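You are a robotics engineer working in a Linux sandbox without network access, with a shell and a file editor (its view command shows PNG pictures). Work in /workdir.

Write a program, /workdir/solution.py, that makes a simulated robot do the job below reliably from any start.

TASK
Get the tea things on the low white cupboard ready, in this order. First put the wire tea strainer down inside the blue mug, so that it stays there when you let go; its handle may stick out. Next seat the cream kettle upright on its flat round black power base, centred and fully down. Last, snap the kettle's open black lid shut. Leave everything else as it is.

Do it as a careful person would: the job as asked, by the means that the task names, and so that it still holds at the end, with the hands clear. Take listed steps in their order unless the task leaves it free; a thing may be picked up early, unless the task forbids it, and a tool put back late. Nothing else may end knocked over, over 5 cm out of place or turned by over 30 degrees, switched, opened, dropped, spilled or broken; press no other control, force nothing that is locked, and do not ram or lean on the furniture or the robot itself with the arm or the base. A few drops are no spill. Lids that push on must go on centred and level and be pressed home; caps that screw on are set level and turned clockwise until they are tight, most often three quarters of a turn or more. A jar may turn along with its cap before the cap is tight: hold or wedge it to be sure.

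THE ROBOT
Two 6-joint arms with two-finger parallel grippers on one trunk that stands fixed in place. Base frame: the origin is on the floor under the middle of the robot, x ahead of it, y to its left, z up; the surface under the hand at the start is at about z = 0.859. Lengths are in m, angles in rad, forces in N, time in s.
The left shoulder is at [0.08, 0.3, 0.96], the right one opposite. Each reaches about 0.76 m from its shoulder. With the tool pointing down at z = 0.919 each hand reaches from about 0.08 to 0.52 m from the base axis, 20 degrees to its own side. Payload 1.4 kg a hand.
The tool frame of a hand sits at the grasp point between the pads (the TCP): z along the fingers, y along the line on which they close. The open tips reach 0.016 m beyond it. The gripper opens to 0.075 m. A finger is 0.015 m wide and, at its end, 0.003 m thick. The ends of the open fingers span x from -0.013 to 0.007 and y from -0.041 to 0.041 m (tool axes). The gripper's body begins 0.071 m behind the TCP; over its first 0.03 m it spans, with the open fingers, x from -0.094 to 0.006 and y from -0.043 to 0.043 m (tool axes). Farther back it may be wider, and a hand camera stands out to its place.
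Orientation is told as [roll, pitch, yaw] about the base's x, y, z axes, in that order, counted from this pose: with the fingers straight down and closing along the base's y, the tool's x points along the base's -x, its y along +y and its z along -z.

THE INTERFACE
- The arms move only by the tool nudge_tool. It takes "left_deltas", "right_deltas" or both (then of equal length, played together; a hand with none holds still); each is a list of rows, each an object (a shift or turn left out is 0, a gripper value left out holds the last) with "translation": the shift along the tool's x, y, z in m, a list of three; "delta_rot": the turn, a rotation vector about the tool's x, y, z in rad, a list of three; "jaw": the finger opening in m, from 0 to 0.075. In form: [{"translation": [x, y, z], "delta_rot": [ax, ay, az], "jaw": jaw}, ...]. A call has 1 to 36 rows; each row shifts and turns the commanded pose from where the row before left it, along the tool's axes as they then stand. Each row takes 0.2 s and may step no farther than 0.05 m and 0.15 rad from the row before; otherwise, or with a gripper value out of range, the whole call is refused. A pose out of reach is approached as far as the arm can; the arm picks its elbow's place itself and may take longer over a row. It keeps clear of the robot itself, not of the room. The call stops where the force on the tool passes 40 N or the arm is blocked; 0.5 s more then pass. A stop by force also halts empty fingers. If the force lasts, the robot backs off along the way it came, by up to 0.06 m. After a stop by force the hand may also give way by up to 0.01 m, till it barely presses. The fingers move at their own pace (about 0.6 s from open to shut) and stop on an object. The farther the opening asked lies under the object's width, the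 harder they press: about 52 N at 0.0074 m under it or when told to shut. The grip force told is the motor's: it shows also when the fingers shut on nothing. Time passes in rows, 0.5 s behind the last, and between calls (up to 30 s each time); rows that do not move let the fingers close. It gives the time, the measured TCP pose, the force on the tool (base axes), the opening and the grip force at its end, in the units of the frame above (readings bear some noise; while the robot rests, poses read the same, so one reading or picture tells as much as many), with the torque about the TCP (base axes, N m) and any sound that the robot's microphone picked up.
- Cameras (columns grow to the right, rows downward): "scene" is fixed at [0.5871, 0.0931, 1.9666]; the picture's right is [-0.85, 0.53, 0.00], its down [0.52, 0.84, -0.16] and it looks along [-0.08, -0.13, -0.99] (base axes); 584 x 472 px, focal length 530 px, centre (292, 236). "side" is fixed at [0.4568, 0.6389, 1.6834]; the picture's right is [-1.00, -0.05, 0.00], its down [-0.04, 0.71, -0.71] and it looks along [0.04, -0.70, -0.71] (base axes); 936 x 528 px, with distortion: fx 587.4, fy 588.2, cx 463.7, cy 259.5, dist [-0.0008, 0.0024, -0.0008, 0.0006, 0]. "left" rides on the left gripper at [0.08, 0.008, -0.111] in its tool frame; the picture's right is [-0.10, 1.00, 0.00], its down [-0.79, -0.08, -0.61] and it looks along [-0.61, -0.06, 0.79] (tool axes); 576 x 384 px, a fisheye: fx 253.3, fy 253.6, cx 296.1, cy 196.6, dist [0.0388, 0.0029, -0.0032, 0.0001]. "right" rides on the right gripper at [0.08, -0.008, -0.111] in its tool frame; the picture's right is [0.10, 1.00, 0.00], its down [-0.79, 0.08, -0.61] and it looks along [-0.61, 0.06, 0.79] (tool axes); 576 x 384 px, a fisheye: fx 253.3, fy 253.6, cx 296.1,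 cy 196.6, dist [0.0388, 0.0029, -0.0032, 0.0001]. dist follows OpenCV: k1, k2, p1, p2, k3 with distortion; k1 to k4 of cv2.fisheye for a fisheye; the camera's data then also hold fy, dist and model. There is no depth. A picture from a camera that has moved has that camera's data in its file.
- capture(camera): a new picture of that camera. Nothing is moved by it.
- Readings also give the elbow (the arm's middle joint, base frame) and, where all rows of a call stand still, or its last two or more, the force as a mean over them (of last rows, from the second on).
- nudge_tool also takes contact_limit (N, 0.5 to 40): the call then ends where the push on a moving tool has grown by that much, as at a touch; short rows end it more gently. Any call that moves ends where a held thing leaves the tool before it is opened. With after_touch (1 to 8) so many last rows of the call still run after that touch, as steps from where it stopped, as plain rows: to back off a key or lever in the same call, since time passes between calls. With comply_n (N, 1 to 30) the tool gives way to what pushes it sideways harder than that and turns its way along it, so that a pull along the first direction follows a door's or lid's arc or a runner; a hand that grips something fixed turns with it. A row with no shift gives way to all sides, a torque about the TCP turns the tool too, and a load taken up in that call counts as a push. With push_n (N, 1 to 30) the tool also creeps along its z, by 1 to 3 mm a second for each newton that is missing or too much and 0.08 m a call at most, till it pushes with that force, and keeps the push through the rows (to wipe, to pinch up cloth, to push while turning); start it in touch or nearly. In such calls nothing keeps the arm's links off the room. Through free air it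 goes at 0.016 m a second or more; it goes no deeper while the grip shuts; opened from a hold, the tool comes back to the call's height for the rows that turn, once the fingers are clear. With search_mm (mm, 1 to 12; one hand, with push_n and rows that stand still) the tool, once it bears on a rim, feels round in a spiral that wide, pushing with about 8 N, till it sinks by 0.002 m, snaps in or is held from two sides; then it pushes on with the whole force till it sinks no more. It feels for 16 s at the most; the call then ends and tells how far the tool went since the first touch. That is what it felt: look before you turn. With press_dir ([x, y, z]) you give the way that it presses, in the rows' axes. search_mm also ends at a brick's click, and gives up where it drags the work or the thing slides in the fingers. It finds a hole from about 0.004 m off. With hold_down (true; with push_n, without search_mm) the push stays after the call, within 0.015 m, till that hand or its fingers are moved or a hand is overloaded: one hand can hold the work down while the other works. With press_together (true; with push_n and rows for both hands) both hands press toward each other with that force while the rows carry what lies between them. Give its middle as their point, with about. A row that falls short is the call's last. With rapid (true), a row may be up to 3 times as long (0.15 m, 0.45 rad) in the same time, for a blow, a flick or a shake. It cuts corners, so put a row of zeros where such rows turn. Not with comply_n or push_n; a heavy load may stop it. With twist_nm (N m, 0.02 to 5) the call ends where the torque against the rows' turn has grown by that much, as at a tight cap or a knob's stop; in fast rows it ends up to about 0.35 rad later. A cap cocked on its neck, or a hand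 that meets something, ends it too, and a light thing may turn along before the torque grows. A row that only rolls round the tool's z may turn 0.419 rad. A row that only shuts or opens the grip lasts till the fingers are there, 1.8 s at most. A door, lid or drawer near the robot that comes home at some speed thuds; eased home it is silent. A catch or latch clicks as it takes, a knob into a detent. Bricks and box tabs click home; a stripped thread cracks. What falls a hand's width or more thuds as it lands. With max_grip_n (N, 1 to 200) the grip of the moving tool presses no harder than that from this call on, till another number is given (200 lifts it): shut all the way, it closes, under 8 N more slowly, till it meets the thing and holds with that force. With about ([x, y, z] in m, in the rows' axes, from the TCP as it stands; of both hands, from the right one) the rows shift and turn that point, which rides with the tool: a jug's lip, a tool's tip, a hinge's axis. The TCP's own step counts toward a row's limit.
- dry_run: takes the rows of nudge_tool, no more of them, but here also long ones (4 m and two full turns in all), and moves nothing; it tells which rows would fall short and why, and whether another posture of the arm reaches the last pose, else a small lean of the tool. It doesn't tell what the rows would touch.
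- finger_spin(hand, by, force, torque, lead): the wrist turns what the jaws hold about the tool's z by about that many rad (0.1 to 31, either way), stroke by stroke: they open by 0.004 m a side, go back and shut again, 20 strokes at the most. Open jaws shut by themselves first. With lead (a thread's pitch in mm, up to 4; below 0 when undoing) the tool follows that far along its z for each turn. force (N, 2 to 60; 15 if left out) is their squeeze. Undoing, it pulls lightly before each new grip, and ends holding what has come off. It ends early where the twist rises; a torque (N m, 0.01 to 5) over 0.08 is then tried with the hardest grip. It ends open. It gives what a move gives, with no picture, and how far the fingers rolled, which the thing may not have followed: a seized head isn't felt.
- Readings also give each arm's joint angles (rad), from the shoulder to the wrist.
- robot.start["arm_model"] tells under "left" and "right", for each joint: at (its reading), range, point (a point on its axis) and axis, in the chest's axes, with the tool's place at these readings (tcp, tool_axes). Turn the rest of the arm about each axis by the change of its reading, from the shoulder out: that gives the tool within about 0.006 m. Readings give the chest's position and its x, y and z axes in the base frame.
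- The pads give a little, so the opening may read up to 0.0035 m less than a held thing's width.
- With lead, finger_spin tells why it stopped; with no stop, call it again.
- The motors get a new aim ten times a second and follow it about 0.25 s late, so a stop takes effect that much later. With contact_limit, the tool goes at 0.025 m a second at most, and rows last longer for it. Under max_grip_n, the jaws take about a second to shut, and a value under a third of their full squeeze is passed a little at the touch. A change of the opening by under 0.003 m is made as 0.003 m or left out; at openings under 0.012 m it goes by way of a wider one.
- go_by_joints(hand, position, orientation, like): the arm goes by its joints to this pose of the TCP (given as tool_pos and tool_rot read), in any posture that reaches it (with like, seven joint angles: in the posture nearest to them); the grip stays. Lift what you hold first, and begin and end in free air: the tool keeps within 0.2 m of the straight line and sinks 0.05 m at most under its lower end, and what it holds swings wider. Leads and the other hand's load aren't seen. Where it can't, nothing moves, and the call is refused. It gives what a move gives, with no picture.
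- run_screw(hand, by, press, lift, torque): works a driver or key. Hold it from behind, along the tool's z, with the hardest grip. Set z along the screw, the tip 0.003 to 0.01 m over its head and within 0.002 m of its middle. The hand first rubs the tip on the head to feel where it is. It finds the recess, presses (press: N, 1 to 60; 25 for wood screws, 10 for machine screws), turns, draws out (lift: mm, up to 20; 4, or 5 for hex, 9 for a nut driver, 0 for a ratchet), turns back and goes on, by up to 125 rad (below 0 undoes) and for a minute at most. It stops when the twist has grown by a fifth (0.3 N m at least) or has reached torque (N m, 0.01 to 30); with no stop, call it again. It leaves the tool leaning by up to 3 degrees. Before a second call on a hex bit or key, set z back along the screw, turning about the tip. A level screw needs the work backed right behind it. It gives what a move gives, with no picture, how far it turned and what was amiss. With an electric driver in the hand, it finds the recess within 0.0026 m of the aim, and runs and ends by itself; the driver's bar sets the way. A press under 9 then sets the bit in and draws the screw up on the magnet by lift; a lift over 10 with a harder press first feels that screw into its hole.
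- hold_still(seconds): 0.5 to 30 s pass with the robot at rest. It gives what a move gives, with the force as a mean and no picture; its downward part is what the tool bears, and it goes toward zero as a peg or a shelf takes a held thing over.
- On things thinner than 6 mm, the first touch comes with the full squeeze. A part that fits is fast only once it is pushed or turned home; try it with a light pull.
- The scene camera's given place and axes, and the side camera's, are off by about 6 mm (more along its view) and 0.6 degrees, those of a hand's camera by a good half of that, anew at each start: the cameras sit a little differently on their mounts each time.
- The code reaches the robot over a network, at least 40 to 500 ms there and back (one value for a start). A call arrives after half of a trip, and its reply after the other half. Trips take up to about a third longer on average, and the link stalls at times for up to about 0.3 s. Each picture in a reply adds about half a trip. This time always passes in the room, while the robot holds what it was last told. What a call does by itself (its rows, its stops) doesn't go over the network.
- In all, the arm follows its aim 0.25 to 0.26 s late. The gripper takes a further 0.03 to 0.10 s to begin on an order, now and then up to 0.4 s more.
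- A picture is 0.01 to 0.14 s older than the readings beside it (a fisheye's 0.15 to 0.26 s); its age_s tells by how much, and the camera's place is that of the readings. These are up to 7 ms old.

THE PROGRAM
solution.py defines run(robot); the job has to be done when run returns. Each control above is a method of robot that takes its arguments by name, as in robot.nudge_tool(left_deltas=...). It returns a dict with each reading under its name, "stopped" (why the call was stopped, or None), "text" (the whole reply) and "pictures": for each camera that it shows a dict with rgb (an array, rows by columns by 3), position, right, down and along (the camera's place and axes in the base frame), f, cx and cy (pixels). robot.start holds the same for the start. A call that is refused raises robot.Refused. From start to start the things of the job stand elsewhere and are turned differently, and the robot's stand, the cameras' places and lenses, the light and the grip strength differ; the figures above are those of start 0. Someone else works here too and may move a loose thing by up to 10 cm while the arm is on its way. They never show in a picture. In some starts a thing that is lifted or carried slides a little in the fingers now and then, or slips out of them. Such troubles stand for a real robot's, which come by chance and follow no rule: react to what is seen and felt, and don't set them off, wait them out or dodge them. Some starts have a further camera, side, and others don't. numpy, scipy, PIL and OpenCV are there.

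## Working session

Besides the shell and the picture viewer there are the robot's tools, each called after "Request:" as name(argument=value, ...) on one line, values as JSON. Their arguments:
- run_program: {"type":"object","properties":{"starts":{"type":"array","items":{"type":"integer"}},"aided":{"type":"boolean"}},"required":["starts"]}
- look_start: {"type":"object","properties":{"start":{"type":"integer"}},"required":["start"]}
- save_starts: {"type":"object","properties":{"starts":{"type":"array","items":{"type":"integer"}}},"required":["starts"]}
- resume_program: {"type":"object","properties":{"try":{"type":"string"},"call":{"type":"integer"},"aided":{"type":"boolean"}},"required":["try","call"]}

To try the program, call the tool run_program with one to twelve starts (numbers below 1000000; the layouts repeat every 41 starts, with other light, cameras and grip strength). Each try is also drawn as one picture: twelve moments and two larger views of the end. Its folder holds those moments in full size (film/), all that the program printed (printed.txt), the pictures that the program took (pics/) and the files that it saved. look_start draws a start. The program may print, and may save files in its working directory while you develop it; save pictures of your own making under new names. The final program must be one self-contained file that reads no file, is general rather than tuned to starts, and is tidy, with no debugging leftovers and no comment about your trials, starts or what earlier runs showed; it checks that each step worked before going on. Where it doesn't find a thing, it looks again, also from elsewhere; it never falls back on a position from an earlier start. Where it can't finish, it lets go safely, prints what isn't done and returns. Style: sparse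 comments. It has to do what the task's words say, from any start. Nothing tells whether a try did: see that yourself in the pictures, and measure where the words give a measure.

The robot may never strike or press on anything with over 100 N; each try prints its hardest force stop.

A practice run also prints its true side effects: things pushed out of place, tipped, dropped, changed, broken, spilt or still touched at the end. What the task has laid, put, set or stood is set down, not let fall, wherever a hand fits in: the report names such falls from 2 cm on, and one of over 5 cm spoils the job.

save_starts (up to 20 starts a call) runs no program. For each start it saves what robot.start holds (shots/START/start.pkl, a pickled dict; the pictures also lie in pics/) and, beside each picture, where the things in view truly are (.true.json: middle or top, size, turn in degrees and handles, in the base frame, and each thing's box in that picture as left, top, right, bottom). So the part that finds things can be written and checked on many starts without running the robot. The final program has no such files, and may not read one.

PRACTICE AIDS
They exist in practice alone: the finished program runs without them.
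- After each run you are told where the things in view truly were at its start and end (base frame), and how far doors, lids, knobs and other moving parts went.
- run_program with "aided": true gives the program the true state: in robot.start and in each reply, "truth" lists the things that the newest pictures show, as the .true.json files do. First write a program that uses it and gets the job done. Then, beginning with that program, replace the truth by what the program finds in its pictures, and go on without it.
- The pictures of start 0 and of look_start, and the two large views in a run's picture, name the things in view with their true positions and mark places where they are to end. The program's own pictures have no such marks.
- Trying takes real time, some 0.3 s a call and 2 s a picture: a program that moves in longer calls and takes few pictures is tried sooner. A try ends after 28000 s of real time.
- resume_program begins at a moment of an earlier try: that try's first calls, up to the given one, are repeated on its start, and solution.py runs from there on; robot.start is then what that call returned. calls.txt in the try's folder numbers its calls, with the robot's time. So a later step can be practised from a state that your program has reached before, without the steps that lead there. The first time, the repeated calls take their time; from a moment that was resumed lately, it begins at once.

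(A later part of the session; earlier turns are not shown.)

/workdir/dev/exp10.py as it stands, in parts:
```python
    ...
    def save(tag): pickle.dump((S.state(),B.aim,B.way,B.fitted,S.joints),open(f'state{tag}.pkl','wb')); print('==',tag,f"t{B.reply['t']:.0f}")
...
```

```bash
cd /workdir; cat src/h_strainer.py
```

```text
# ---------------------------------------------------------------- the strainer

PINCH_JAW, NEAR_JAW = 0.04, 0.026
OVER_MUG = 0.12
MESH_SHOWS = 0.55
STRAINER_BALLS = np.array([(0, 0, -0.004, 0.035), (0.04, 0, 0, 0.009), (-0.05, 0, 0, 0.009),
                           (-0.11, 0, 0, 0.009), (-0.133, 0, 0, 0.009)])
# Where to pinch, each with its x along the wire: the handle, the small hook opposite, and spots round the rim.
HANDLE, HOOK = np.eye(4), pose(0.045 * X_AXIS, np.eye(3))
RIM = [pose(0.0335 * heading(a), turn(UP * (a - np.sign(a) * np.pi / 2))) for a in (-1.6, -1.1, -0.6, 0.6, 1.1, 1.6)]


def balls_in_tool(held, balls):
    return np.hstack([place(held, balls[:, :3]), balls[:, 3:]])


def over(T, height):
    return shifted(backed(T, height / 2), UP * height / 2)


def is_raised(T):
    return T[..., 2, 3] > TABLE + 0.06


def lifted(T):
    """Where the tool goes with the strainer just pinched: straight up if that lies on the mug's rim."""
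    return np.where(is_raised(T)[..., None, None], shifted(T, 0.05 * UP), over(T, 0.04))


def pinch(S, part, along, dip, cant, roll, jaw=PINCH_JAW):
    """Tool poses that pinch a part, and the strainer's pose in the tool then."""
    along, dip, cant, roll = np.broadcast_arrays(along, dip, cant, roll)
    P = S @ part
    lean = turn(cant[..., None] * P[:3, 0])
    wire = P[:3, 3] - along[..., None] * P[:3, 0]
    T = pose(wire, lean @ tool_axes(yaw_of(P), dip, roll))
    tips = [(x, y, 0.016) for x in (0.005, -0.008) for y in (-jaw / 2, jaw / 2)]
    height = np.maximum(wire[..., 2] - 0.01 - 0.01 * np.abs(cant), TABLE - 0.004)
    T = backed(T, ((height - place(T, tips)[..., 2].min(-1)) / -T[..., 2, 2])[..., None])
    if part is HANDLE and abs(P[2, 1]) < 0.7:
        return T, np.linalg.inv(T) @ S
    # The pads square what lies flat between them.
    squaring = turn(-X_AXIS * wrap(4 * np.arctan2(P[2, 1], P[2, 2])) / 4)
    return T, np.linalg.inv(T) @ pose(P[:3, 3], lean @ P[:3, :3] @ squaring) @ np.linalg.inv(part)


class StrainerJob(Watcher):
    def plan_dip(self, hand, held):
        """Merit and pose of the best way into the mug for the strainer as it is held."""
        yaw, tilt = combinations(ALL_ROUND[::2], np.arange(0.05, 0.56, 0.1))
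        side = -1 if held[2, 2] > 0.4 else 1
        down = strainer_in_mug(self.sight.where("mug"), yaw, tilt, side) @ np.linalg.inv(held)
        merit = self.ease(hand, down, 0.035, touch=("mug",), skip=("strainer",))
        stages = shifted(down, OVER_MUG * UP), shifted(backed(down, 0.07), 0.03 * UP)
        merit = self.least_ease(merit, hand, stages, 0.035, skip=("strainer",))
        merit += 0.1 - 0.3 * np.abs(tilt - 0.4) - 0.05 * np.abs(inverse(hand, down)[0][:, 4:]).sum(1)
        i = merit.argmax()
        return merit[i], (yaw[i], tilt[i], side)

    def rate_pinches(self, hand, tools):
        merit = self.ease(hand, tools, PINCH_JAW, 0.015, touch=("table",), skip=("strainer",))
        return self.least_ease(merit, hand, (over(tools, 0.05), lifted(tools)), PINCH_JAW, 0.015, skip=("strainer",))

    def pinches(self, S, hand, rolls, part=HANDLE):
        """The free pinches with their merits, best first."""
        if part is HANDLE:
            spots = [0.06, 0.07, 0.082] if is_raised(S) else [0.07, 0.082, 0.094]
            ways = combinations(spots, np.arange(0.85, 2.7, 0.15), [0, -0.17, 0.17, -0.34, 0.34], rolls)
        else:
            ways = combinations(0.0, np.arange(1.45, 2.1, 0.15), 0.0, rolls)
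        self.furnish(hand)
        merit = self.rate_pinches(hand, pinch(S, part, *ways)[0])
        along, dip, cant, roll = ways
        merit -= 4 * np.abs(along - 0.08) + 0.2 * np.abs(dip - 1.5) + 0.1 * (hand == "left")
        merit -= np.abs(cant) * (0.8 + 50 * (along - 0.07))
        # The higher fingertip has to get under the wires' top.
        merit[(cant != 0) & (S[2, 3] - along * S[2, 0] - TABLE < 0.003 + 0.02 * np.abs(cant))] = -1
        return [(merit[i], (part, along[i], dip[i], cant[i], roll[i])) for i in np.argsort(-merit) if merit[i] > -0.2]

    def plan_pick(self, S):
        """Merit, hand and way of the best pinch that also goes into the mug, with the camera over the bowl."""
        best = (-1.0, None, None)
        for hand in ("right", "left"):
            for merit, way in self.pinches(S, hand, [np.pi]):
                if merit > best[0]:
                    best = max(best, (min(merit, self.plan_dip(hand, pinch(S, *way)[1])[0]), hand, way), key=lambda b: b[0])
        return best

    def plan_lay(self, hand, held):
        """Merit and tool pose for laying the held strainer down where it is easy to take up again."""
        room, blender = self.furnish(hand), self.sight.where("blender")[:3, 3]
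        draws = self.rng.uniform([blender[0] - 0.17, blender[1], -np.pi], [blender[0], blender[1] + 0.55, np.pi], (1200, 3))
        lie = min(LIES, key=lambda lie: lie[2, :3] @ held[2, :3])
        S = pose(np.c_[draws[:, :2], np.full(len(draws), TABLE)], turn(draws[:, 2:] * UP)) @ lie
        balls = place(S, STRAINER_BALLS[:, :3])
        clear = (room.distance(balls, ("table", "strainer")) - STRAINER_BALLS[:, 3]).min(1) > 0.02
        S = S[clear & (balls[..., 0].min(1) > room.front + 0.03)]
        tools = shifted(S @ np.linalg.inv(held), 0.002 * UP)
        merit, best = self.rate_pinches(hand, tools), (-1.0, None)
        for i in np.argsort(-merit + 0.1 * np.abs(inverse(hand, tools)[0] - self.sight.posture(hand)).max(1))[:60]:
            if merit[i] > best[0] and best[0] < 0.8:
                best = max(best, (min(merit[i], self.plan_pick(S[i])[0]), tools[i]), key=lambda b: b[0])
        return best

    def check_lie(self, hand, near):
        """From far above, a strainer looks the same either way up; a near view tells."""
        sight, S = self.sight, self.sight.where("strainer")
        self.travel(hand, self.vantage(hand, near, "strainer"))
        picture = self.picture(hand)
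        if abs(S[2, 2]) > 0.9:
            sight.choose_lie(hand, picture, self.last["scene"].pose[:3, 3], "strainer", LIES[:2])
        self.take_in(hand, picture)
        if "strainer" in self.doubted or S[2, 2] * sight.where("strainer")[2, 2] < -0.5:
            raise Lost("the strainer doesn't lie as it seemed to")

    def pick_strainer(self, hand, way):
        sight = self.sight

        def tool_at(height):
            return over(pinch(sight.where("strainer"), *way)[0], height)

        on_cupboard = not is_raised(sight.where("strainer"))
        if on_cupboard and "strainer" in self.handled:
            self.check_lie(hand, tool_at(0.05))
        self.travel(hand, tool_at(0.05), PINCH_JAW)
        self.look(hand, "strainer")
        self.settle(hand, tool_at(0.022), 0.002)
        if on_cupboard:
            self.look(hand, "strainer")
        self.settle(hand, tool_at(0.0), 0.0015, tries=3)
        self.handled.add("strainer")
        T, held = pinch(sight.where("strainer"), *way, NEAR_JAW)
        if way[3]:
            # Leaning fingers reach lower once they are nearly shut.
            self.grip(hand, NEAR_JAW)
            self.settle(hand, T, 0.001, tries=2)
        self.grip(hand, 0.0)
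        sight.put("strainer", held, [0.003, 0.001, 0.002, 0.07, 0.05, 0.03], hand)
        self.load[hand] = balls_in_tool(held, STRAINER_BALLS)
        self.slide(hand, lifted(self.tool(hand)))
        self.picked_at = self.tool(hand)
        if way[0] is HANDLE:
            self.check_strainer(hand)

    def fingers_empty(self, hand):
        """The opening tells this only if the wires lie side by side between the pads."""
        held = self.sight.value["strainer"]
        return self.sight.jaw[hand] < 0.006 and abs(held[1, 1]) > 0.7 and abs(held[1, 3]) < 0.025

    def check_strainer(self, hand, *needed):
        sight = self.sight
        if self.fingers_empty(hand):
            self.doubted.add("strainer")
            raise Lost("the strainer isn't in the fingers")
        sight.loosen("strainer", [0.004, 0.0005, 0.001, 0.01, 0.07, 0.012], np.linalg.inv(sight.value["strainer"])[:3, 3])
        self.look(hand, "strainer", *needed)
        self.load[hand] = balls_in_tool(sight.value["strainer"], STRAINER_BALLS)

    def lay_strainer(self, hand):
        T = self.plan_lay(hand, self.sight.value["strainer"])[1]
        if T is None:
            raise Trouble("there is no place to lay the strainer down")
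        self.travel(hand, over(T, 0.04))
        self.settle(hand, T, 0.002, tries=2)
        self.let_go(hand, "strainer", PINCH_JAW)
        self.slide(hand, over(self.tool(hand), 0.06))
        self.doubted.add("strainer")

    def lower_into_mug(self, hand, down):
        """The bowl is a close fit in the mouth; where it sticks on the rim, a small circle frees it."""
        ring = self.sight.value["strainer"][:3, 3]
        self.settle(hand, shifted(down, 0.095 * UP), 0.001, ring)
        for height in (0.07, 0.055, 0.04, 0.02):
            T = shifted(down, height * UP)
            miss = self.settle(hand, T, 0.002, ring, 1 + (height > 0.06))
            if 0.008 < miss < 0.022:
                self.slide(hand, *shifted(T, circle(0.005, 0, 7)[0]), step=0.004)
                miss = self.settle(hand, T, 0.002, ring, 1)
            if miss > 0.012:
                return False
        self.settle(hand, down, 0.002, ring, 2)
        return True

    def dip_strainer(self, hand):
        """Lowers the held strainer into the mug and lets go; False if it is held the wrong way for that."""
        sight = self.sight
        self.furnish(hand)
        merit, way = self.plan_dip(hand, sight.value["strainer"])
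        if merit < 0.1 or np.linalg.inv(sight.value["strainer"])[0, 3] > -0.025:
            return False

        def tool_at(height):
            return shifted(strainer_in_mug(sight.where("mug"), *way), UP * height) @ np.linalg.inv(sight.value["strainer"])

        self.travel(hand, self.vantage(hand, tool_at(OVER_MUG), "mug"))
        self.check_strainer(hand, "mug")
        self.furnish(hand)
        merit, way = self.plan_dip(hand, sight.value["strainer"])
        if merit < 0:
            return False
        self.travel(hand, tool_at(OVER_MUG))
        self.check_strainer(hand, "mug")
        if not self.lower_into_mug(hand, tool_at(0.0)):
            self.slide(hand, tool_at(OVER_MUG))
            self.doubted.add("mug")
            raise Lost("the strainer didn't go into the mug")
        self.let_go(hand, "strainer", 0.035)
        sight.loosen("strainer", [0.002, 0.002, 0.002, 0.1, 0.15, 0.1])
        self.slide(hand, shifted(backed(self.tool(hand), 0.07), 0.03 * UP))
        self.look(hand)
        return True

    def let_go(self, hand, name, jaw):
        if name in self.sight.holder:
            self.sight.hand_over(name, None, [0.003, 0.003, 0.003, 0.02, 0.02, 0.02])
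        self.load[hand] = None
        self.grip(hand, jaw)

    def look_at_rim(self, hand):
        """Looks at the mug from the side, from where all round its rim is in view."""
        sight, picture = self.sight, self.last.get(hand) or self.picture(hand)
        poses = sight.now(hand, picture)
        round_rim = place(poses["mug"], np.vstack([circle(0.07, z, 10)[0] for z in (0.1, 0.17)]))
        yaw, aside, away = self.rng.uniform([-1.2, -0.7, 0.15], [1.2, 0.7, 0.22], (80, 3)).T
        tools = pose(poses["mug"][:3, 3] + 0.21 * UP - away[:, None] * heading(yaw), tool_axes(yaw + aside, 0.8))
        cameras = tools @ np.linalg.inv(poses[hand]) @ poses["camera"]
        seen = [sight.unhidden(picture, {**poses, "camera": camera}, round_rim, "mug").mean() for camera in cameras]
        self.furnish(hand)
        self.travel(hand, tools[np.argmax(self.ease(hand, tools, sight.jaw[hand], 0.04) + seen - away)])
        self.look(hand, "mug")

    def seek_at_mug(self, hand):
        """From above, the mesh shows in the mouth both if it is in the mug and if it has caught on the rim."""
        sight = self.sight
        from_above = sight.mesh_in_mouth("scene", self.last["scene"])
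        if from_above < MESH_SHOWS:
            return
        self.look_at_rim(hand)
        M, views = sight.where("mug"), {camera: self.last[camera] for camera in ("scene", hand)}
        merit, S = sight.match_handle(views, strainer_on_rim(M, *combinations(ALL_ROUND, np.arange(1.2, 1.7, 0.06))))
        found = merit + np.nan_to_num(sight.mesh_in_mouth(hand, views[hand]), nan=0.5) > 1.2
        if not found:
            leans = combinations(ALL_ROUND, np.arange(0.3, 0.63, 0.04), [1, -1])
            merit, S = sight.match_handle(views, strainer_in_mug(M, *leans))
            found = merit + np.nan_to_num(from_above, nan=0.7) > 1.2
        self.go_home(hand)
        if found:
            sight.put("strainer", S, [0.004, 0.004, 0.004, 0.1, 0.04, 0.04])
            self.doubted.discard("strainer")

    def strainer_is_in(self):
        for hand in SIDE:
            self.go_home(hand)
        self.find("mug")
        self.look("scene", "mug")
        if "strainer" in self.doubted or self.verdict["strainer"][1] < 0.2:
            self.doubted.add("strainer")
            self.seek_at_mug("right" if self.sight.where("mug")[1, 3] < 0.05 else "left")
        return self.bowl_under(0.075)

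    def bowl_under(self, height):
        """Whether the strainer lies loose with the middle of its ring in the mug, under this height."""
        sight = self.sight
        if self.doubted & {"mug", "strainer"} or "strainer" in sight.holder:
            return False
        return from_can(spot(np.linalg.inv(sight.where("mug")), sight.where("strainer")[:3, 3]), 0.025, 0, height) < 0

    def fetch_strainer(self):
        """Takes a pinch that leads into the mug, or else one for laying the strainer down elsewhere."""
        S = self.sight.where("strainer")
        options = [self.plan_pick(S)]
        if options[0][0] < 0.35:
            parts = [HANDLE] if is_raised(S) else [HANDLE, *RIM] if S[2, 2] > 0.7 else [HANDLE, HOOK]
            options += [(merit - 0.3 - 0.2 * (part is not HANDLE), hand, way) for hand in SIDE for part in parts
                        for merit, way in self.pinches(S, hand, [0, np.pi], part)[:1]]
        merit, hand, way = max(options, key=lambda option: option[0])
        if way is None:
            if not is_raised(S):
                self.doubted.add("strainer")
            raise Lost("the strainer is out of reach")
        self.go_home(other(hand))
        self.pick_strainer(hand, way)

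    def put_strainer_in_mug(self):
        sight, reasons = self.sight, []
        for attempt in range(24):
            hand = sight.holder.get("strainer")
            if attempt == 3:
                self.handled.add("strainer")
            try:
                if hand and self.fingers_empty(hand):
                    self.let_go(hand, "strainer", PINCH_JAW)
                    self.doubted.add("strainer")
                    self.slide(hand, over(self.tool(hand), 0.03))
                elif hand:
                    if "mug" in self.doubted:
                        self.travel(hand, self.picked_at)
                        self.seek("scene")
                    if self.doubted & {"mug", "strainer"} or not self.dip_strainer(hand):
                        self.lay_strainer(hand)
                elif "strainer" in self.handled and self.strainer_is_in():
                    break
                else:
                    self.find(*THINGS)
                    self.fetch_strainer()
            except Lost as reason:
                reasons.append(str(reason))
                if reasons[-6:].count(str(reason)) == 6:
                    break
                print(f"Trying again: {reason}.")
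        if not self.bowl_under(MUG_HEIGHT + 0.01):
            raise Trouble("the strainer isn't in the mug")
        if not self.bowl_under(0.075):
            print("The strainer's bowl hangs in the mug, but its handle and hook rest on the rim.")
        self.watched.discard("strainer")
```

```bash
cd /workdir; python - <<'P'
from PIL import Image
import json
a=[Image.open(f'runs/071_start51/{p}').convert('RGB') for p in ('pics/016_right.png','pics/028_right.png','film/03_41s.png','pics/036_scene.png')]
print([i.size for i in a])
W=Image.new('RGB',(1170,860))
W.paste(a[0],(0,0));W.paste(a[1],(584,0));W.paste(a[2].resize((584,472)),(0,386));W.paste(a[3],(584,386));W.save('/tmp/m1.png')
for p in ('016_right','028_right'):
    print(json.load(open(f'runs/071_start51/pics/{p}.json')))
P
cat src/f_body.py
```

```text
[(576, 384), (576, 384), (640, 400), (584, 472)]
{'position': [0.4364, -0.2061, 1.0028], 'right': [0.9444, 0.1128, 0.309], 'down': [-0.1509, -0.6862, 0.7116], 'along': [0.2922, -0.7186, -0.631], 'f': 253.3, 'cx': 296.1, 'cy': 196.6, 'fy': 253.6, 'dist': [0.0388, 0.0029, -0.0032, 0.0001], 'model': 'fisheye', 'age_s': 0.171}
{'position': [0.4335, -0.2045, 1.0125], 'right': [0.9496, 0.1042, 0.2956], 'down': [-0.1459, -0.6878, 0.7111], 'along': [0.2774, -0.7184, -0.6379], 'f': 253.3, 'cx': 296.1, 'cy': 196.6, 'fy': 253.6, 'dist': [0.0388, 0.0029, -0.0032, 0.0001], 'model': 'fisheye', 'age_s': 0.188}
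# ---------------------------------------------------------------- moving

STIFFNESS = np.array([80.0, 80.0, 80.0, 10.0, 10.0, 10.0])
SLACK = np.array([0.0025, 0.007, 0.006, 0.005, 0.005, 0.005])
SLACK_PER_NEWTON = np.array([0.0001, 0.0011, 0.0005, 0.0007, 0.0, 0.0])
FLEX_PER_NEWTON = np.array([0.0, 0.0004, 0.0007, 0.0009, 0.0, 0.0])  # The readings don't show this.
HOME = {hand: pose([0.3, 0.42 * side, 1.12], tool_axes(0.3 * side, 0.9)) for hand, side in SIDE.items()}


class Trouble(Exception):
    pass


class Lost(Trouble):
    """Something isn't as expected, and a new look may put that right."""


def other(hand):
    return "left" if hand == "right" else "right"


def sag(hand, q, point):
    """How far each joint gives for a newton that hangs at a point of the tool."""
    heights = spot(forward(hand, q[..., None, :] + 1e-4 * np.eye(7, 6))[0], point)[..., 2]
    return (heights[..., :6] - heights[..., 6:]) / 1e-4 / STIFFNESS


class Arms:
    """Moves the arms to true poses, allowing for the offsets, the sag and the friction of the joints."""

    def __init__(self, robot):
        self.robot, self.sight, self.room = robot, Sight(), Room()
        self.rng = np.random.default_rng(1)
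        self.aim = {hand: read_pose(robot.start, hand) for hand in SIDE}
        self.way = {hand: np.zeros(6) for hand in SIDE}
        self.load = dict.fromkeys(SIDE)
        self.clicks = 0
        self.take(robot.start)

    def take(self, reply):
        self.reply = reply
        self.clicks += "heard: click" in reply.get("text", "")
        self.sight.read(reply)

    def tool(self, hand):
        return self.sight.tool(hand)

    def lag(self, hand):
        return inverse(hand, self.aim[hand])[0] - self.sight.joints[hand]

    def command(self, hand, q):
        """Sets the joints' aim outright. Unlike rows, this allows the wide lag of a loaded arm."""
        T = forward(hand, np.clip(q, Q_LOW + 0.005, Q_HIGH - 0.005))[0]
        angles = Rotation.from_matrix(T[:3, :3] @ FINGERS_DOWN).as_euler("xyz")
        self.take(self.robot.go_by_joints(hand=hand, position=T[:3, 3].tolist(), orientation=angles.tolist(),
                                          like=list(self.reply[hand + "_joint angles"])))
        self.aim[hand], self.way[hand] = T, np.zeros(6)
        return self.reply["stopped"]

    def follow(self, hand, postures, jaw=None, step=0.03, angle=0.1, **options):
        """Goes through the postures; tells why it stopped early, if it did."""
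        sight = self.sight
        before = q = sight.joints[hand]
        way = self.way[hand]
        lag = np.clip(self.lag(hand) - SLACK * way, -0.03, 0.03)
        aims = []
        for wanted in postures - sight.value[hand + " joints"]:
            way = np.where(np.abs(wanted - q) > 7e-4, np.sign(wanted - q), way)
            aims.append(np.clip(wanted + lag + SLACK * way, Q_LOW, Q_HIGH))
            q = wanted
        poses, path = forward(hand, np.array(aims))[0], [self.aim[hand]]
        for i, T in enumerate(poses):
            if i + 1 == len(poses) or len(between(path[-1], poses[i + 1], step, angle)) > 1:
                path += list(between(path[-1], T, step, angle))
        rows = rows_along(path[0], path[1:])
        if jaw is not None:
            rows[0]["jaw"] = jaw
        for i in range(0, len(rows), 36):
            self.take(self.robot.nudge_tool(**{hand + "_deltas": rows[i:i + 36]}, **options))
            stopped = self.reply["stopped"] or ("out of reach" in self.reply["text"] and "out of reach")
            if stopped:
                self.command(hand, sight.joints[hand])
                return stopped
        stuck = (np.abs(sight.joints[hand] - before) < 4e-4) & (np.abs(q - before) > 7e-4)
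        self.aim[hand], self.way[hand] = path[-1], np.where(stuck, 0.4 * way, way)
        return None

    def slide(self, hand, *poses, step=0.015, angle=0.06, **options):
        poses = [self.tool(hand), *poses]
        postures, margin = inverse(hand, np.concatenate([between(A, B, 0.01, 0.05) for A, B in zip(poses, poses[1:])]))
        if margin.min() < -0.1:
            raise Lost(f"the {hand} hand can't go straight to {poses[-1][:3, 3].round(3)}")
        return self.follow(hand, postures, step=step, angle=angle, **options)

    def settle(self, hand, T, within=0.001, point=(0, 0, 0), tries=4):
        """Goes until a point that rides with the tool is where the pose T puts it; tells how far it is off."""
        for attempt in range(tries + 1):
            now = self.tool(hand)
            miss = np.linalg.norm(spot(now, point) - spot(T, point))
            there = miss < within and np.linalg.norm(pose_change(now, T)[3:]) < 0.01 + 4 * within
            if there or attempt == tries or self.slide(hand, T):
                return miss

    def grip(self, hand, jaw):
        self.take(self.robot.nudge_tool(**{hand + "_deltas": [{"jaw": jaw}]}))

    def furnish(self, hand):
        """Brings the room up to date for moves of this hand."""
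        sight, room = self.sight, self.room
        room.things = {name: sight.where(name) for name in THINGS if name in sight.value and sight.holder.get(name) != hand}
        if "blender" in room.things:
            room.front, room.wall = room.things["blender"][0, 3] + np.array([CUPBOARD_FRONT, CUPBOARD_BACK])
        room.bars = []
        return room

    def ease(self, hand, poses, jaw, room_wanted=0.02, **contacts):
        """For many tool poses: 1 with room to spare round the arm and in its joints, 0 with none."""
        q, margin = inverse(hand, poses)
        offset = self.sight.value[hand + " joints"]
        margin = np.minimum(margin + 0.05, np.minimum(q - offset - Q_LOW, Q_HIGH - q + offset).min(-1))
        result = np.minimum(np.minimum(margin / 0.2, (q[..., 2] - offset[2] - Q_LOW[2]) / 0.4), 1)
        reached = result > 0
        gap = self.room.gaps(hand, q[reached], jaw, **contacts).min(-1)
        result[reached] = np.minimum(result[reached], gap / room_wanted)
        return result

    def least_ease(self, merit, hand, stages, *limits, **contacts):
        """Lowers each merit to the ease of its poses at these later stages."""
        for poses in stages:
            merit[merit > 0] = np.minimum(merit[merit > 0], self.ease(hand, poses[merit > 0], *limits, **contacts))
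        return merit

    def travel(self, hand, T, jaw=None, want=0.03, step=0.04, angle=0.13):
        room, width = self.furnish(hand), max(self.sight.jaw[hand], jaw or 0)
        tool, (shoulder, elbow, knuckle, wrist, _) = forward(other(hand), self.sight.posture(other(hand)))
        room.bars = [(shoulder, elbow, 0.05), (elbow, knuckle, 0.05), (wrist, tool[:3, 3], 0.1)]
        goal, margin = inverse(hand, T)
        for room_wanted in (want, 0.5 * want) if margin > -0.05 else ():
            path = find_way(lambda q: room.gaps(hand, q, width, self.load[hand]),
                            self.sight.posture(hand), goal, self.rng, room_wanted)
            if path is not None:
                stopped = self.follow(hand, path, jaw, step, angle)
                if stopped:
                    raise Lost(f"the {hand} hand was stopped: {stopped}")
                return
        raise Lost(f"no free way for the {hand} hand")

    def go_home(self, hand):
        if np.linalg.norm(pose_change(self.tool(hand), HOME[hand])[:3]) > 0.04:
            self.travel(hand, HOME[hand])
```

View /tmp/m1.png

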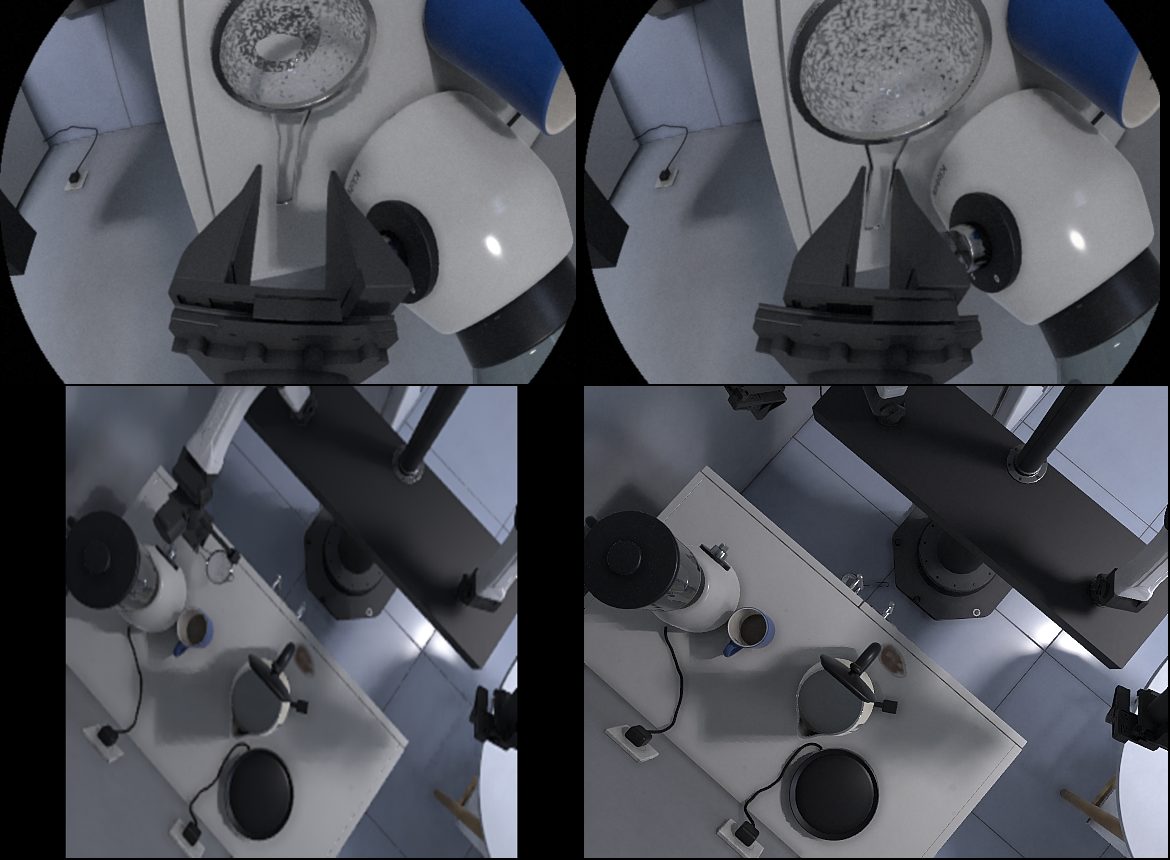

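```bash
cd /workdir; cat > solution.py <<'P'
def run(robot):
    s = robot.start
    print(s["text"][:900])
P
cat src/g_look.py; cat src/k_job.py
```

```text
# ---------------------------------------------------------------- looking

FOUND = {"kettle": 0.42, "mug": 0.38, "base": 0.42, "strainer": 0.55, "blender": 0.33}
LOOKOUTS = (("right", pose([0.33, -0.2, 1.1], tool_axes(0.0, 1.1))), ("left", pose([0.33, 0.22, 1.1], tool_axes(-0.3, 1.1))))


class Watcher(Arms):
    def __init__(self, robot):
        super().__init__(robot)
        self.verdict, self.last = {}, {}
        self.doubted, self.handled, self.watched = set(THINGS), set(), set(THINGS)
        self.fitted = dict.fromkeys(SIDE, np.zeros(6))

    def picture(self, camera):
        sight = self.sight
        if camera in SIDE:
            self.take(self.robot.hold_still(seconds=0.5))
            # The joints' offsets change with the posture.
            change = np.abs(sight.joints[camera] - self.fitted[camera]).max()
            sight.loosen(camera + " joints", min(change, 1.0) * np.array([0.004, 0.01, 0.012, 0.015, 0.012, 0.012]))
            self.fitted[camera] = sight.joints[camera]
        picture = Picture(self.robot.capture(camera=camera)["pictures"][camera])
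        sight.prepare(camera, picture)
        self.last[camera] = picture
        return picture

    def take_in(self, camera, picture):
        """Fits what is known to a picture. What isn't where it was is marked as doubted."""
        sight = self.sight
        for name in THINGS:
            if name not in sight.holder:
                sight.loosen(name, [0.0005, 0.0005, 0, 0, 0, 0.003])
        before, names, widened = sight.state(), [name for name in THINGS if name in self.watched - self.doubted], set()
        while True:
            self.verdict = sight.update(camera, picture, names, "kettle" in self.handled)
            odd = set()
            for name, (good, share) in self.verdict.items():
                least = 0.72 if name == "kettle" and sight.holder.get(name) == camera else AGREES[name]
                if good < (least + 0.1 * (name not in widened)) * np.interp(share, [0.08, 0.3], [0, 1]):
                    odd.add(name)
            if not odd:
                return
            names = [name for name in names if name not in odd & widened]
            self.doubted |= {name for name in odd & widened if sight.holder.get(name, camera) == camera}
            widened |= odd
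            sight.restore(before)
            for name in widened.intersection(names):
                sight.loosen(name, [0.008, 0.008, 0.008, 0.05, 0.2, 0.05] if name in sight.holder else DOUBT[name])

    def look(self, camera, *needed):
        self.take_in(camera, self.picture(camera))
        for name in needed:
            if name in self.doubted:
                raise Lost(f"the {name} isn't where it was")

    def vantage(self, hand, near, *names):
        """A free pose close to near from which the hand's camera sees these things well."""
        sight, picture = self.sight, self.last.get(hand) or self.picture(hand)
        self.furnish(hand)
        poses, best = sight.now(hand, picture), (-9.0, near)
        riding = ["camera"] + [name for name, holder in sight.holder.items() if holder == hand]
        for width in (1.0, 0.5, 0.25):
            d = self.rng.normal(size=(400, 6)) * self.rng.uniform(0.3, 1.3, (400, 1)) * width
            draws = pose(best[1][:3, 3] + 0.08 * d[:, :3], best[1][:3, :3] @ turn(0.45 * d[:, 3:]))
            for T in draws[self.ease(hand, draws, sight.jaw[hand], 0.03, load=self.load[hand]) > 0.8][:60]:
                move = T @ np.linalg.inv(poses[hand])
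                there = {name: move @ P if name in riding else P for name, P in poses.items()}
                merit = min(2 * min(sight.in_view(picture, there, name)[1], 0.85)
                            - np.linalg.norm((there["camera"] - there[name])[:3, 3]) for name in names)
                merit -= 0.25 * np.linalg.norm(inverse(hand, T)[0] - inverse(hand, near)[0])
                best = max(best, (merit, T), key=lambda b: b[0])
        return best[1]

    def seek(self, camera, strictness=1.0):
        """Searches a new picture for all that is doubted."""
        sight, picture = self.sight, self.picture(camera)
        self.take_in(camera, picture)
        for name in ("kettle", "blender", "base", "mug", "strainer"):
            if name not in self.doubted & self.watched or name in sight.holder:
                continue
            doubt = np.array(DOUBT[name])
            if name in self.handled:
                merit, T = (sight.search_kettle if name == "kettle" else sight.search_strainer)(camera, picture)
                doubt = np.maximum(doubt, [0, 0, 0.003, 0.04 if name == "kettle" else 0.1, 0.04, 0])
            else:
                merit, T = sight.search(camera, picture, name, lambda T: T @ LYING if name == "strainer" else T)
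            if merit > strictness * FOUND[name] + 0.1 * (name == "strainer" and camera in SIDE):
                sight.put(name, T, doubt)
                self.doubted.discard(name)
        self.take_in(camera, picture)

    def find(self, *needed):
        """Makes sure of these things: from above, then with the arms out of the way, then from nearer by."""
        for attempt in range(3 + len(LOOKOUTS)):
            if not self.doubted.intersection(needed):
                return
            camera = "scene"
            if attempt == 1:
                for hand in SIDE:
                    if self.load[hand] is None:
                        self.go_home(hand)
            elif 2 <= attempt < 2 + len(LOOKOUTS):
                camera, lookout = LOOKOUTS[attempt - 2]
                if self.load[camera] is not None:
                    continue
                self.travel(camera, lookout)
            self.seek(camera, 1.0 if attempt < 2 + len(LOOKOUTS) else 0.8)
            if camera in SIDE:
                self.go_home(camera)
        if self.doubted.intersection(needed):
            raise Lost(f"can't find the {' or the '.join(self.doubted.intersection(needed))}")
# ---------------------------------------------------------------- the whole job


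class Job(LidJob):
    def get_ready(self):
        self.seek("scene")
        for hand in SIDE:
            self.slide(hand, shifted(self.tool(hand), 0.07 * UP), step=0.03)
            self.go_home(hand)
        self.seek("scene")

    def stand_clear(self):
        """Sets down whatever is still held and takes the hands away."""
        for hand in SIDE:
            for clear_up in (self.empty_hand, self.go_home):
                try:
                    clear_up(hand)
                except (Trouble, self.robot.Refused) as reason:
                    print(f"While clearing the {hand} hand: {reason}.")

    def empty_hand(self, hand):
        if self.sight.holder.get("kettle") == hand:
            self.set_kettle_down(hand)
        if self.sight.holder.get("strainer") == hand:
            self.lay_strainer(hand)

    def check_result(self):
        self.stand_clear()
        self.look("scene")
        self.find("kettle", "base", "mug")
        if self.sight.mesh_in_mouth("scene", self.last["scene"]) < MESH_SHOWS:
            raise Trouble("the strainer doesn't show in the mug any more")
        if not self.kettle_is_seated(1.4):
            print("The kettle has shifted on its base; seating it again.")
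            self.seat_kettle()
            self.stand_clear()
```

Request:
resume_program(try="071_start51", call=23)

```text
start 51: the program ran to its end; ended at 49 s after 0 calls; force stops 0; side effects: tea strainer on the floor; picture: runs/072_start51/film.png
truly, at the start (base frame, m): tea strainer middle [0.48, -0.277, 0.884], turned 95.0 degrees; mug top [0.602, -0.197, 0.867], turned -3.0 degrees; kettle middle [0.565, 0.018, 0.958], turned -179.0 degrees; kettle base top [0.745, 0.144, 0.877], turned 152.0 degrees; kettle lid middle [0.543, 0.017, 1.116], turned to 82.0 degrees (shut 0.0, open 82.0); kettle switch middle [0.54, 0.114, 0.882], turned to 0.0 degrees (shut 0.0, open 14.0); left cupboard door middle [0.417, 0.154, 0.67], turned to 0.0 degrees (shut 0.0, open 108.0); blender speed dial middle [0.527, -0.34, 0.945], turned to 0.0 degrees (shut 0.0, open 120.0); right cupboard door middle [0.417, -0.294, 0.67], turned to 0.0 degrees (shut 0.0, open 108.0); blender middle [0.62, -0.34, 0.935], turned -90.0 degrees; kettle base middle [0.745, 0.144, 0.872], turned 152.0 degrees; blender jug middle [0.62, -0.365, 1.113], turned -90.0 degrees; mug middle [0.62, -0.198, 0.907], turned -3.0 degrees
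truly, at the end (base frame, m): tea strainer middle [0.362, -0.326, 0.141], turned 138.0 degrees; mug top [0.602, -0.197, 0.867], turned -3.0 degrees; kettle middle [0.565, 0.018, 0.958], turned -179.0 degrees; kettle base top [0.745, 0.144, 0.877], turned 152.0 degrees; kettle lid middle [0.543, 0.017, 1.116], turned to 82.0 degrees (shut 0.0, open 82.0); blender speed dial middle [0.527, -0.34, 0.945], turned to 0.0 degrees (shut 0.0, open 120.0); mug middle [0.62, -0.198, 0.907], turned -3.0 degrees; blender jug middle [0.62, -0.365, 1.113], turned -90.0 degrees; blender middle [0.62, -0.34, 0.935], turned -90.0 degrees; blender lid middle [0.62, -0.34, 1.222], turned -90.0 degrees; blender cord middle [0.812, -0.24, 0.889]; blender plug middle [0.878, -0.2, 1.02], turned -90.0 degrees; kettle switch middle [0.54, 0.114, 0.882], turned to 0.0 degrees (shut 0.0, open 14.0); right cupboard door middle [0.417, -0.294, 0.67], turned to -0.0 degrees (shut 0.0, open 108.0); kettle base cord middle [0.811, 0.04, 0.891]
truly, parts that move: kettle lid turns from 0 (shut) to 82 (open) degrees: 82 at the start, 82 to 82 on the way, 82 at the end; kettle switch turns from 0 (shut) to 14 (open) degrees: 0 at the start, 0 to 0 on the way, 0 at the end; left cupboard door turns from 0 (shut) to 108 (open) degrees: 0 at the start, 0 to 0 on the way, 0 at the end; blender speed dial turns from 0 (shut) to 120 (open) degrees: 0 at the start, 0 to 0 on the way, 0 at the end; right cupboard door turns from 0 (shut) to 108 (open) degrees: 0 at the start, 0 to 0 on the way, -0 at the end
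t: 48.5
left_tool_pos: [0.2989, 0.4191, 1.1213]
left_tool_rot: [0.007, -0.675, 0.295]
left_force: [-0.7, -0.6, -0.7]
left_wrist_torque: [0.0, 0.02, -0.02]
left_gripper_width: 0.075
left_grip_force: 0.1
left_joint angles: [-0.515, -0.328, 0.0, 1.613, 1.192, 1.44, -0.173]
left_elbow: [0.003, 0.2681, 1.2099]
right_tool_pos: [0.4971, -0.2131, 1.0567]
right_tool_rot: [1.174, -0.236, -1.686]
right_force: [0.0, -0.9, -0.6]
right_wrist_torque: [0.02, 0.0, 0.01]
right_gripper_width: 0.0
right_grip_force: 38.4
right_joint angles: [0.267, -0.154, 0.0, 2.206, -0.054, 2.012, 1.508]
right_elbow: [0.04, -0.305, 1.2209]
right joints allow a turn about the tool's z of: [0.524, -3.665]
chest position: [0.0001, -0.0, 0.9599]
chest axes: [[1.0, 0.0, 0.0], [0.0, 1.0, 0.0], [0.0, 0.0, 1.0]]
heard: thud
stopped in row 10 (right hand): the held thing left the tool; the commanded pose is now the measured one
```

```bash
cd /workdir; cp keep/solution_071.py solution.py; ls runs/071_start57/pics/*.png | head -16; ls runs/071_start57/film; python - <<'P'
from PIL import Image
import glob
fs=sorted(glob.glob('runs/071_start57/pics/*_right.png'))[1:5]
print(fs)
W=Image.new('RGB',(1152,768))
for i,f in enumerate(fs): W.paste(Image.open(f).convert('RGB'),(576*(i%2),384*(i//2)))
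W.save('/tmp/m1.png')
P
```

```text
runs/071_start57/pics/000_left.png
runs/071_start57/pics/000_right.png
runs/071_start57/pics/000_scene.png
runs/071_start57/pics/001_scene.png
runs/071_start57/pics/008_scene.png
runs/071_start57/pics/012_right.png
runs/071_start57/pics/015_right.png
runs/071_start57/pics/022_right.png
runs/071_start57/pics/027_right.png
runs/071_start57/pics/031_right.png
runs/071_start57/pics/048_right.png
runs/071_start57/pics/051_scene.png
runs/071_start57/pics/053_left.png
runs/071_start57/pics/057_left.png
runs/071_start57/pics/060_scene.png
runs/071_start57/pics/064_left.png
00_0s.png
01_17s.png
02_51s.png
03_76s.png
04_92s.png
05_113s.png
06_134s.png
07_160s.png
08_185s.png
09_204s.png
10_229s.png
11_255s.png
['runs/071_start57/pics/012_right.png', 'runs/071_start57/pics/015_right.png', 'runs/071_start57/pics/022_right.png', 'runs/071_start57/pics/027_right.png']
```

View /tmp/m1.png

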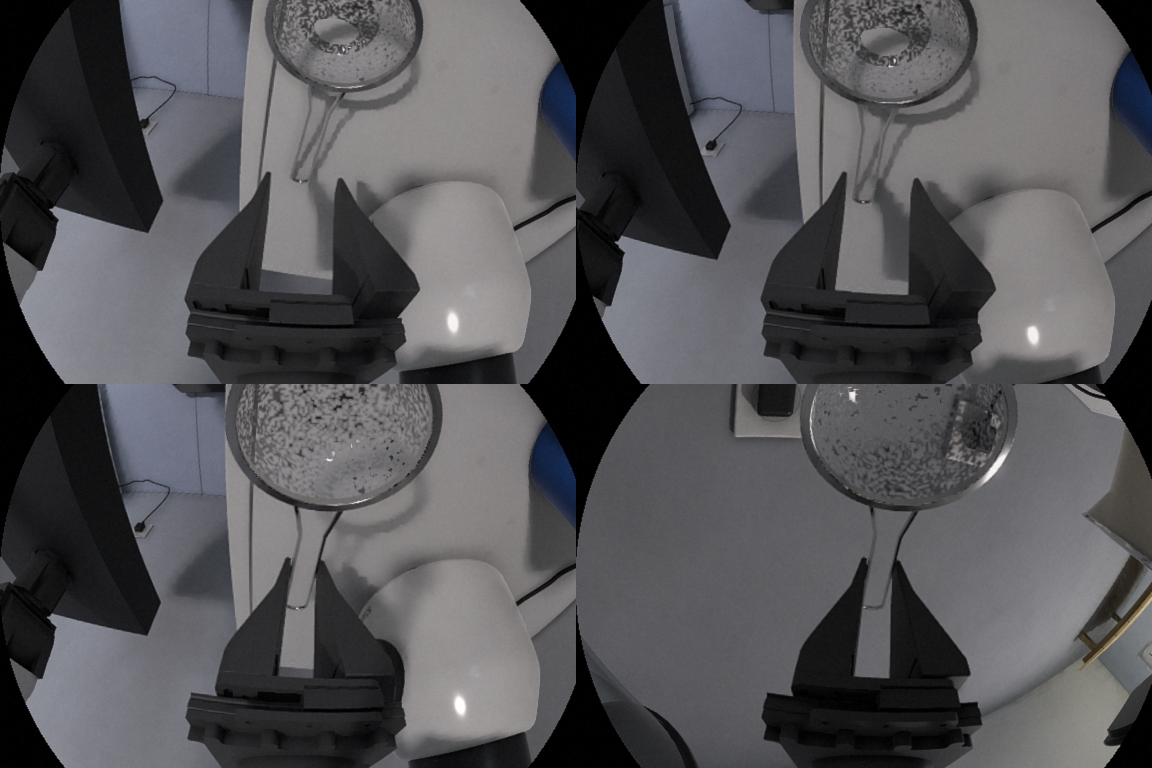

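```bash
cd /workdir; ls dev keep; ls runs | awk -F_ '{n=$2; sub("start","",n); m=n%41; if(m==5||m==23||m==32||m==38||m==24||m==40||m==30||m==12) printf "%s(%d) ", $0, m}'; echo; grep -l -i cord dev/*.py; cat src/z_run.py
```

```text
dev:
__pycache__
armprobe.py
brief.sh
build.sh
cm.py
common.py
crop.py
cs.py
devlib.py
ed.py
errmodel.py
exp1.py
exp10.py
exp11.py
exp12.py
exp13.py
exp14.py
exp15.py
exp16.py
exp17.py
exp18.py
exp19.py
exp2.py
exp20.py
exp21.py
exp22.py
exp23.py
exp24.py
exp25.py
exp3.py
exp4.py
exp5.py
exp6.py
exp7.py
exp8.py
exp9.py
fingerfit.py
handview.py
kin0.py
load.py
mont.py
pr.sh
rect.py
shape.pkl
shapefit.py
shapefit_lib.py
shots.py
sum.sh
t_agree.py
t_detect.py
t_hand.py
t_lid.py
t_plan.py
table.py
vs.py

keep:
solution_030.py
solution_035.py
solution_063.py
solution_071.py
src_030
src_035
src_043
src_046
src_047
src_053
src_060
src_062
src_063
src_067
src_068
019_start5(5) 020_start12(12) 021_start12(12) 023_start24(24) 024_start24(24) 024_start30(30) 029_start23(23) 029_start32(32) 029_start38(38) 029_start5(5) 033_start32(32) 036_start38(38) 037_start23(23) 037_start24(24) 037_start30(30) 037_start32(32) 037_start38(38) 037_start5(5) 038_start24(24) 038_start30(30) 040_start23(23) 040_start24(24) 040_start30(30) 040_start32(32) 040_start38(38) 040_start5(5) 041_start24(24) 041_start30(30) 042_start65(24) 042_start71(30) 063_start40(40) 063_start46(5) 064_start24(24) 064_start40(40) 065_start5(5) 066_start5(5) 067_start270(24) 067_start276(30) 067_start286(40) 071_start53(12) 
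dev/exp14.py
dev/exp15.py
dev/exp16.py
dev/exp23.py
dev/exp24.py
dev/shots.py
dev/table.py
def run(robot):
    job = Job(robot)
    steps = [("looking round", job.get_ready), ("strainer in the mug", job.put_strainer_in_mug),
             ("kettle on its base", job.put_kettle_on_base), ("lid shut", job.shut_lid), ("last check", job.check_result)]
    try:
        while steps:
            steps[0][1]()
            print(f"Done: {steps.pop(0)[0]}.")
    except (Trouble, robot.Refused) as reason:
        job.stand_clear()
        print(f"Stopped: {reason}. Not done: {', '.join(name for name, _ in steps)}.")
```

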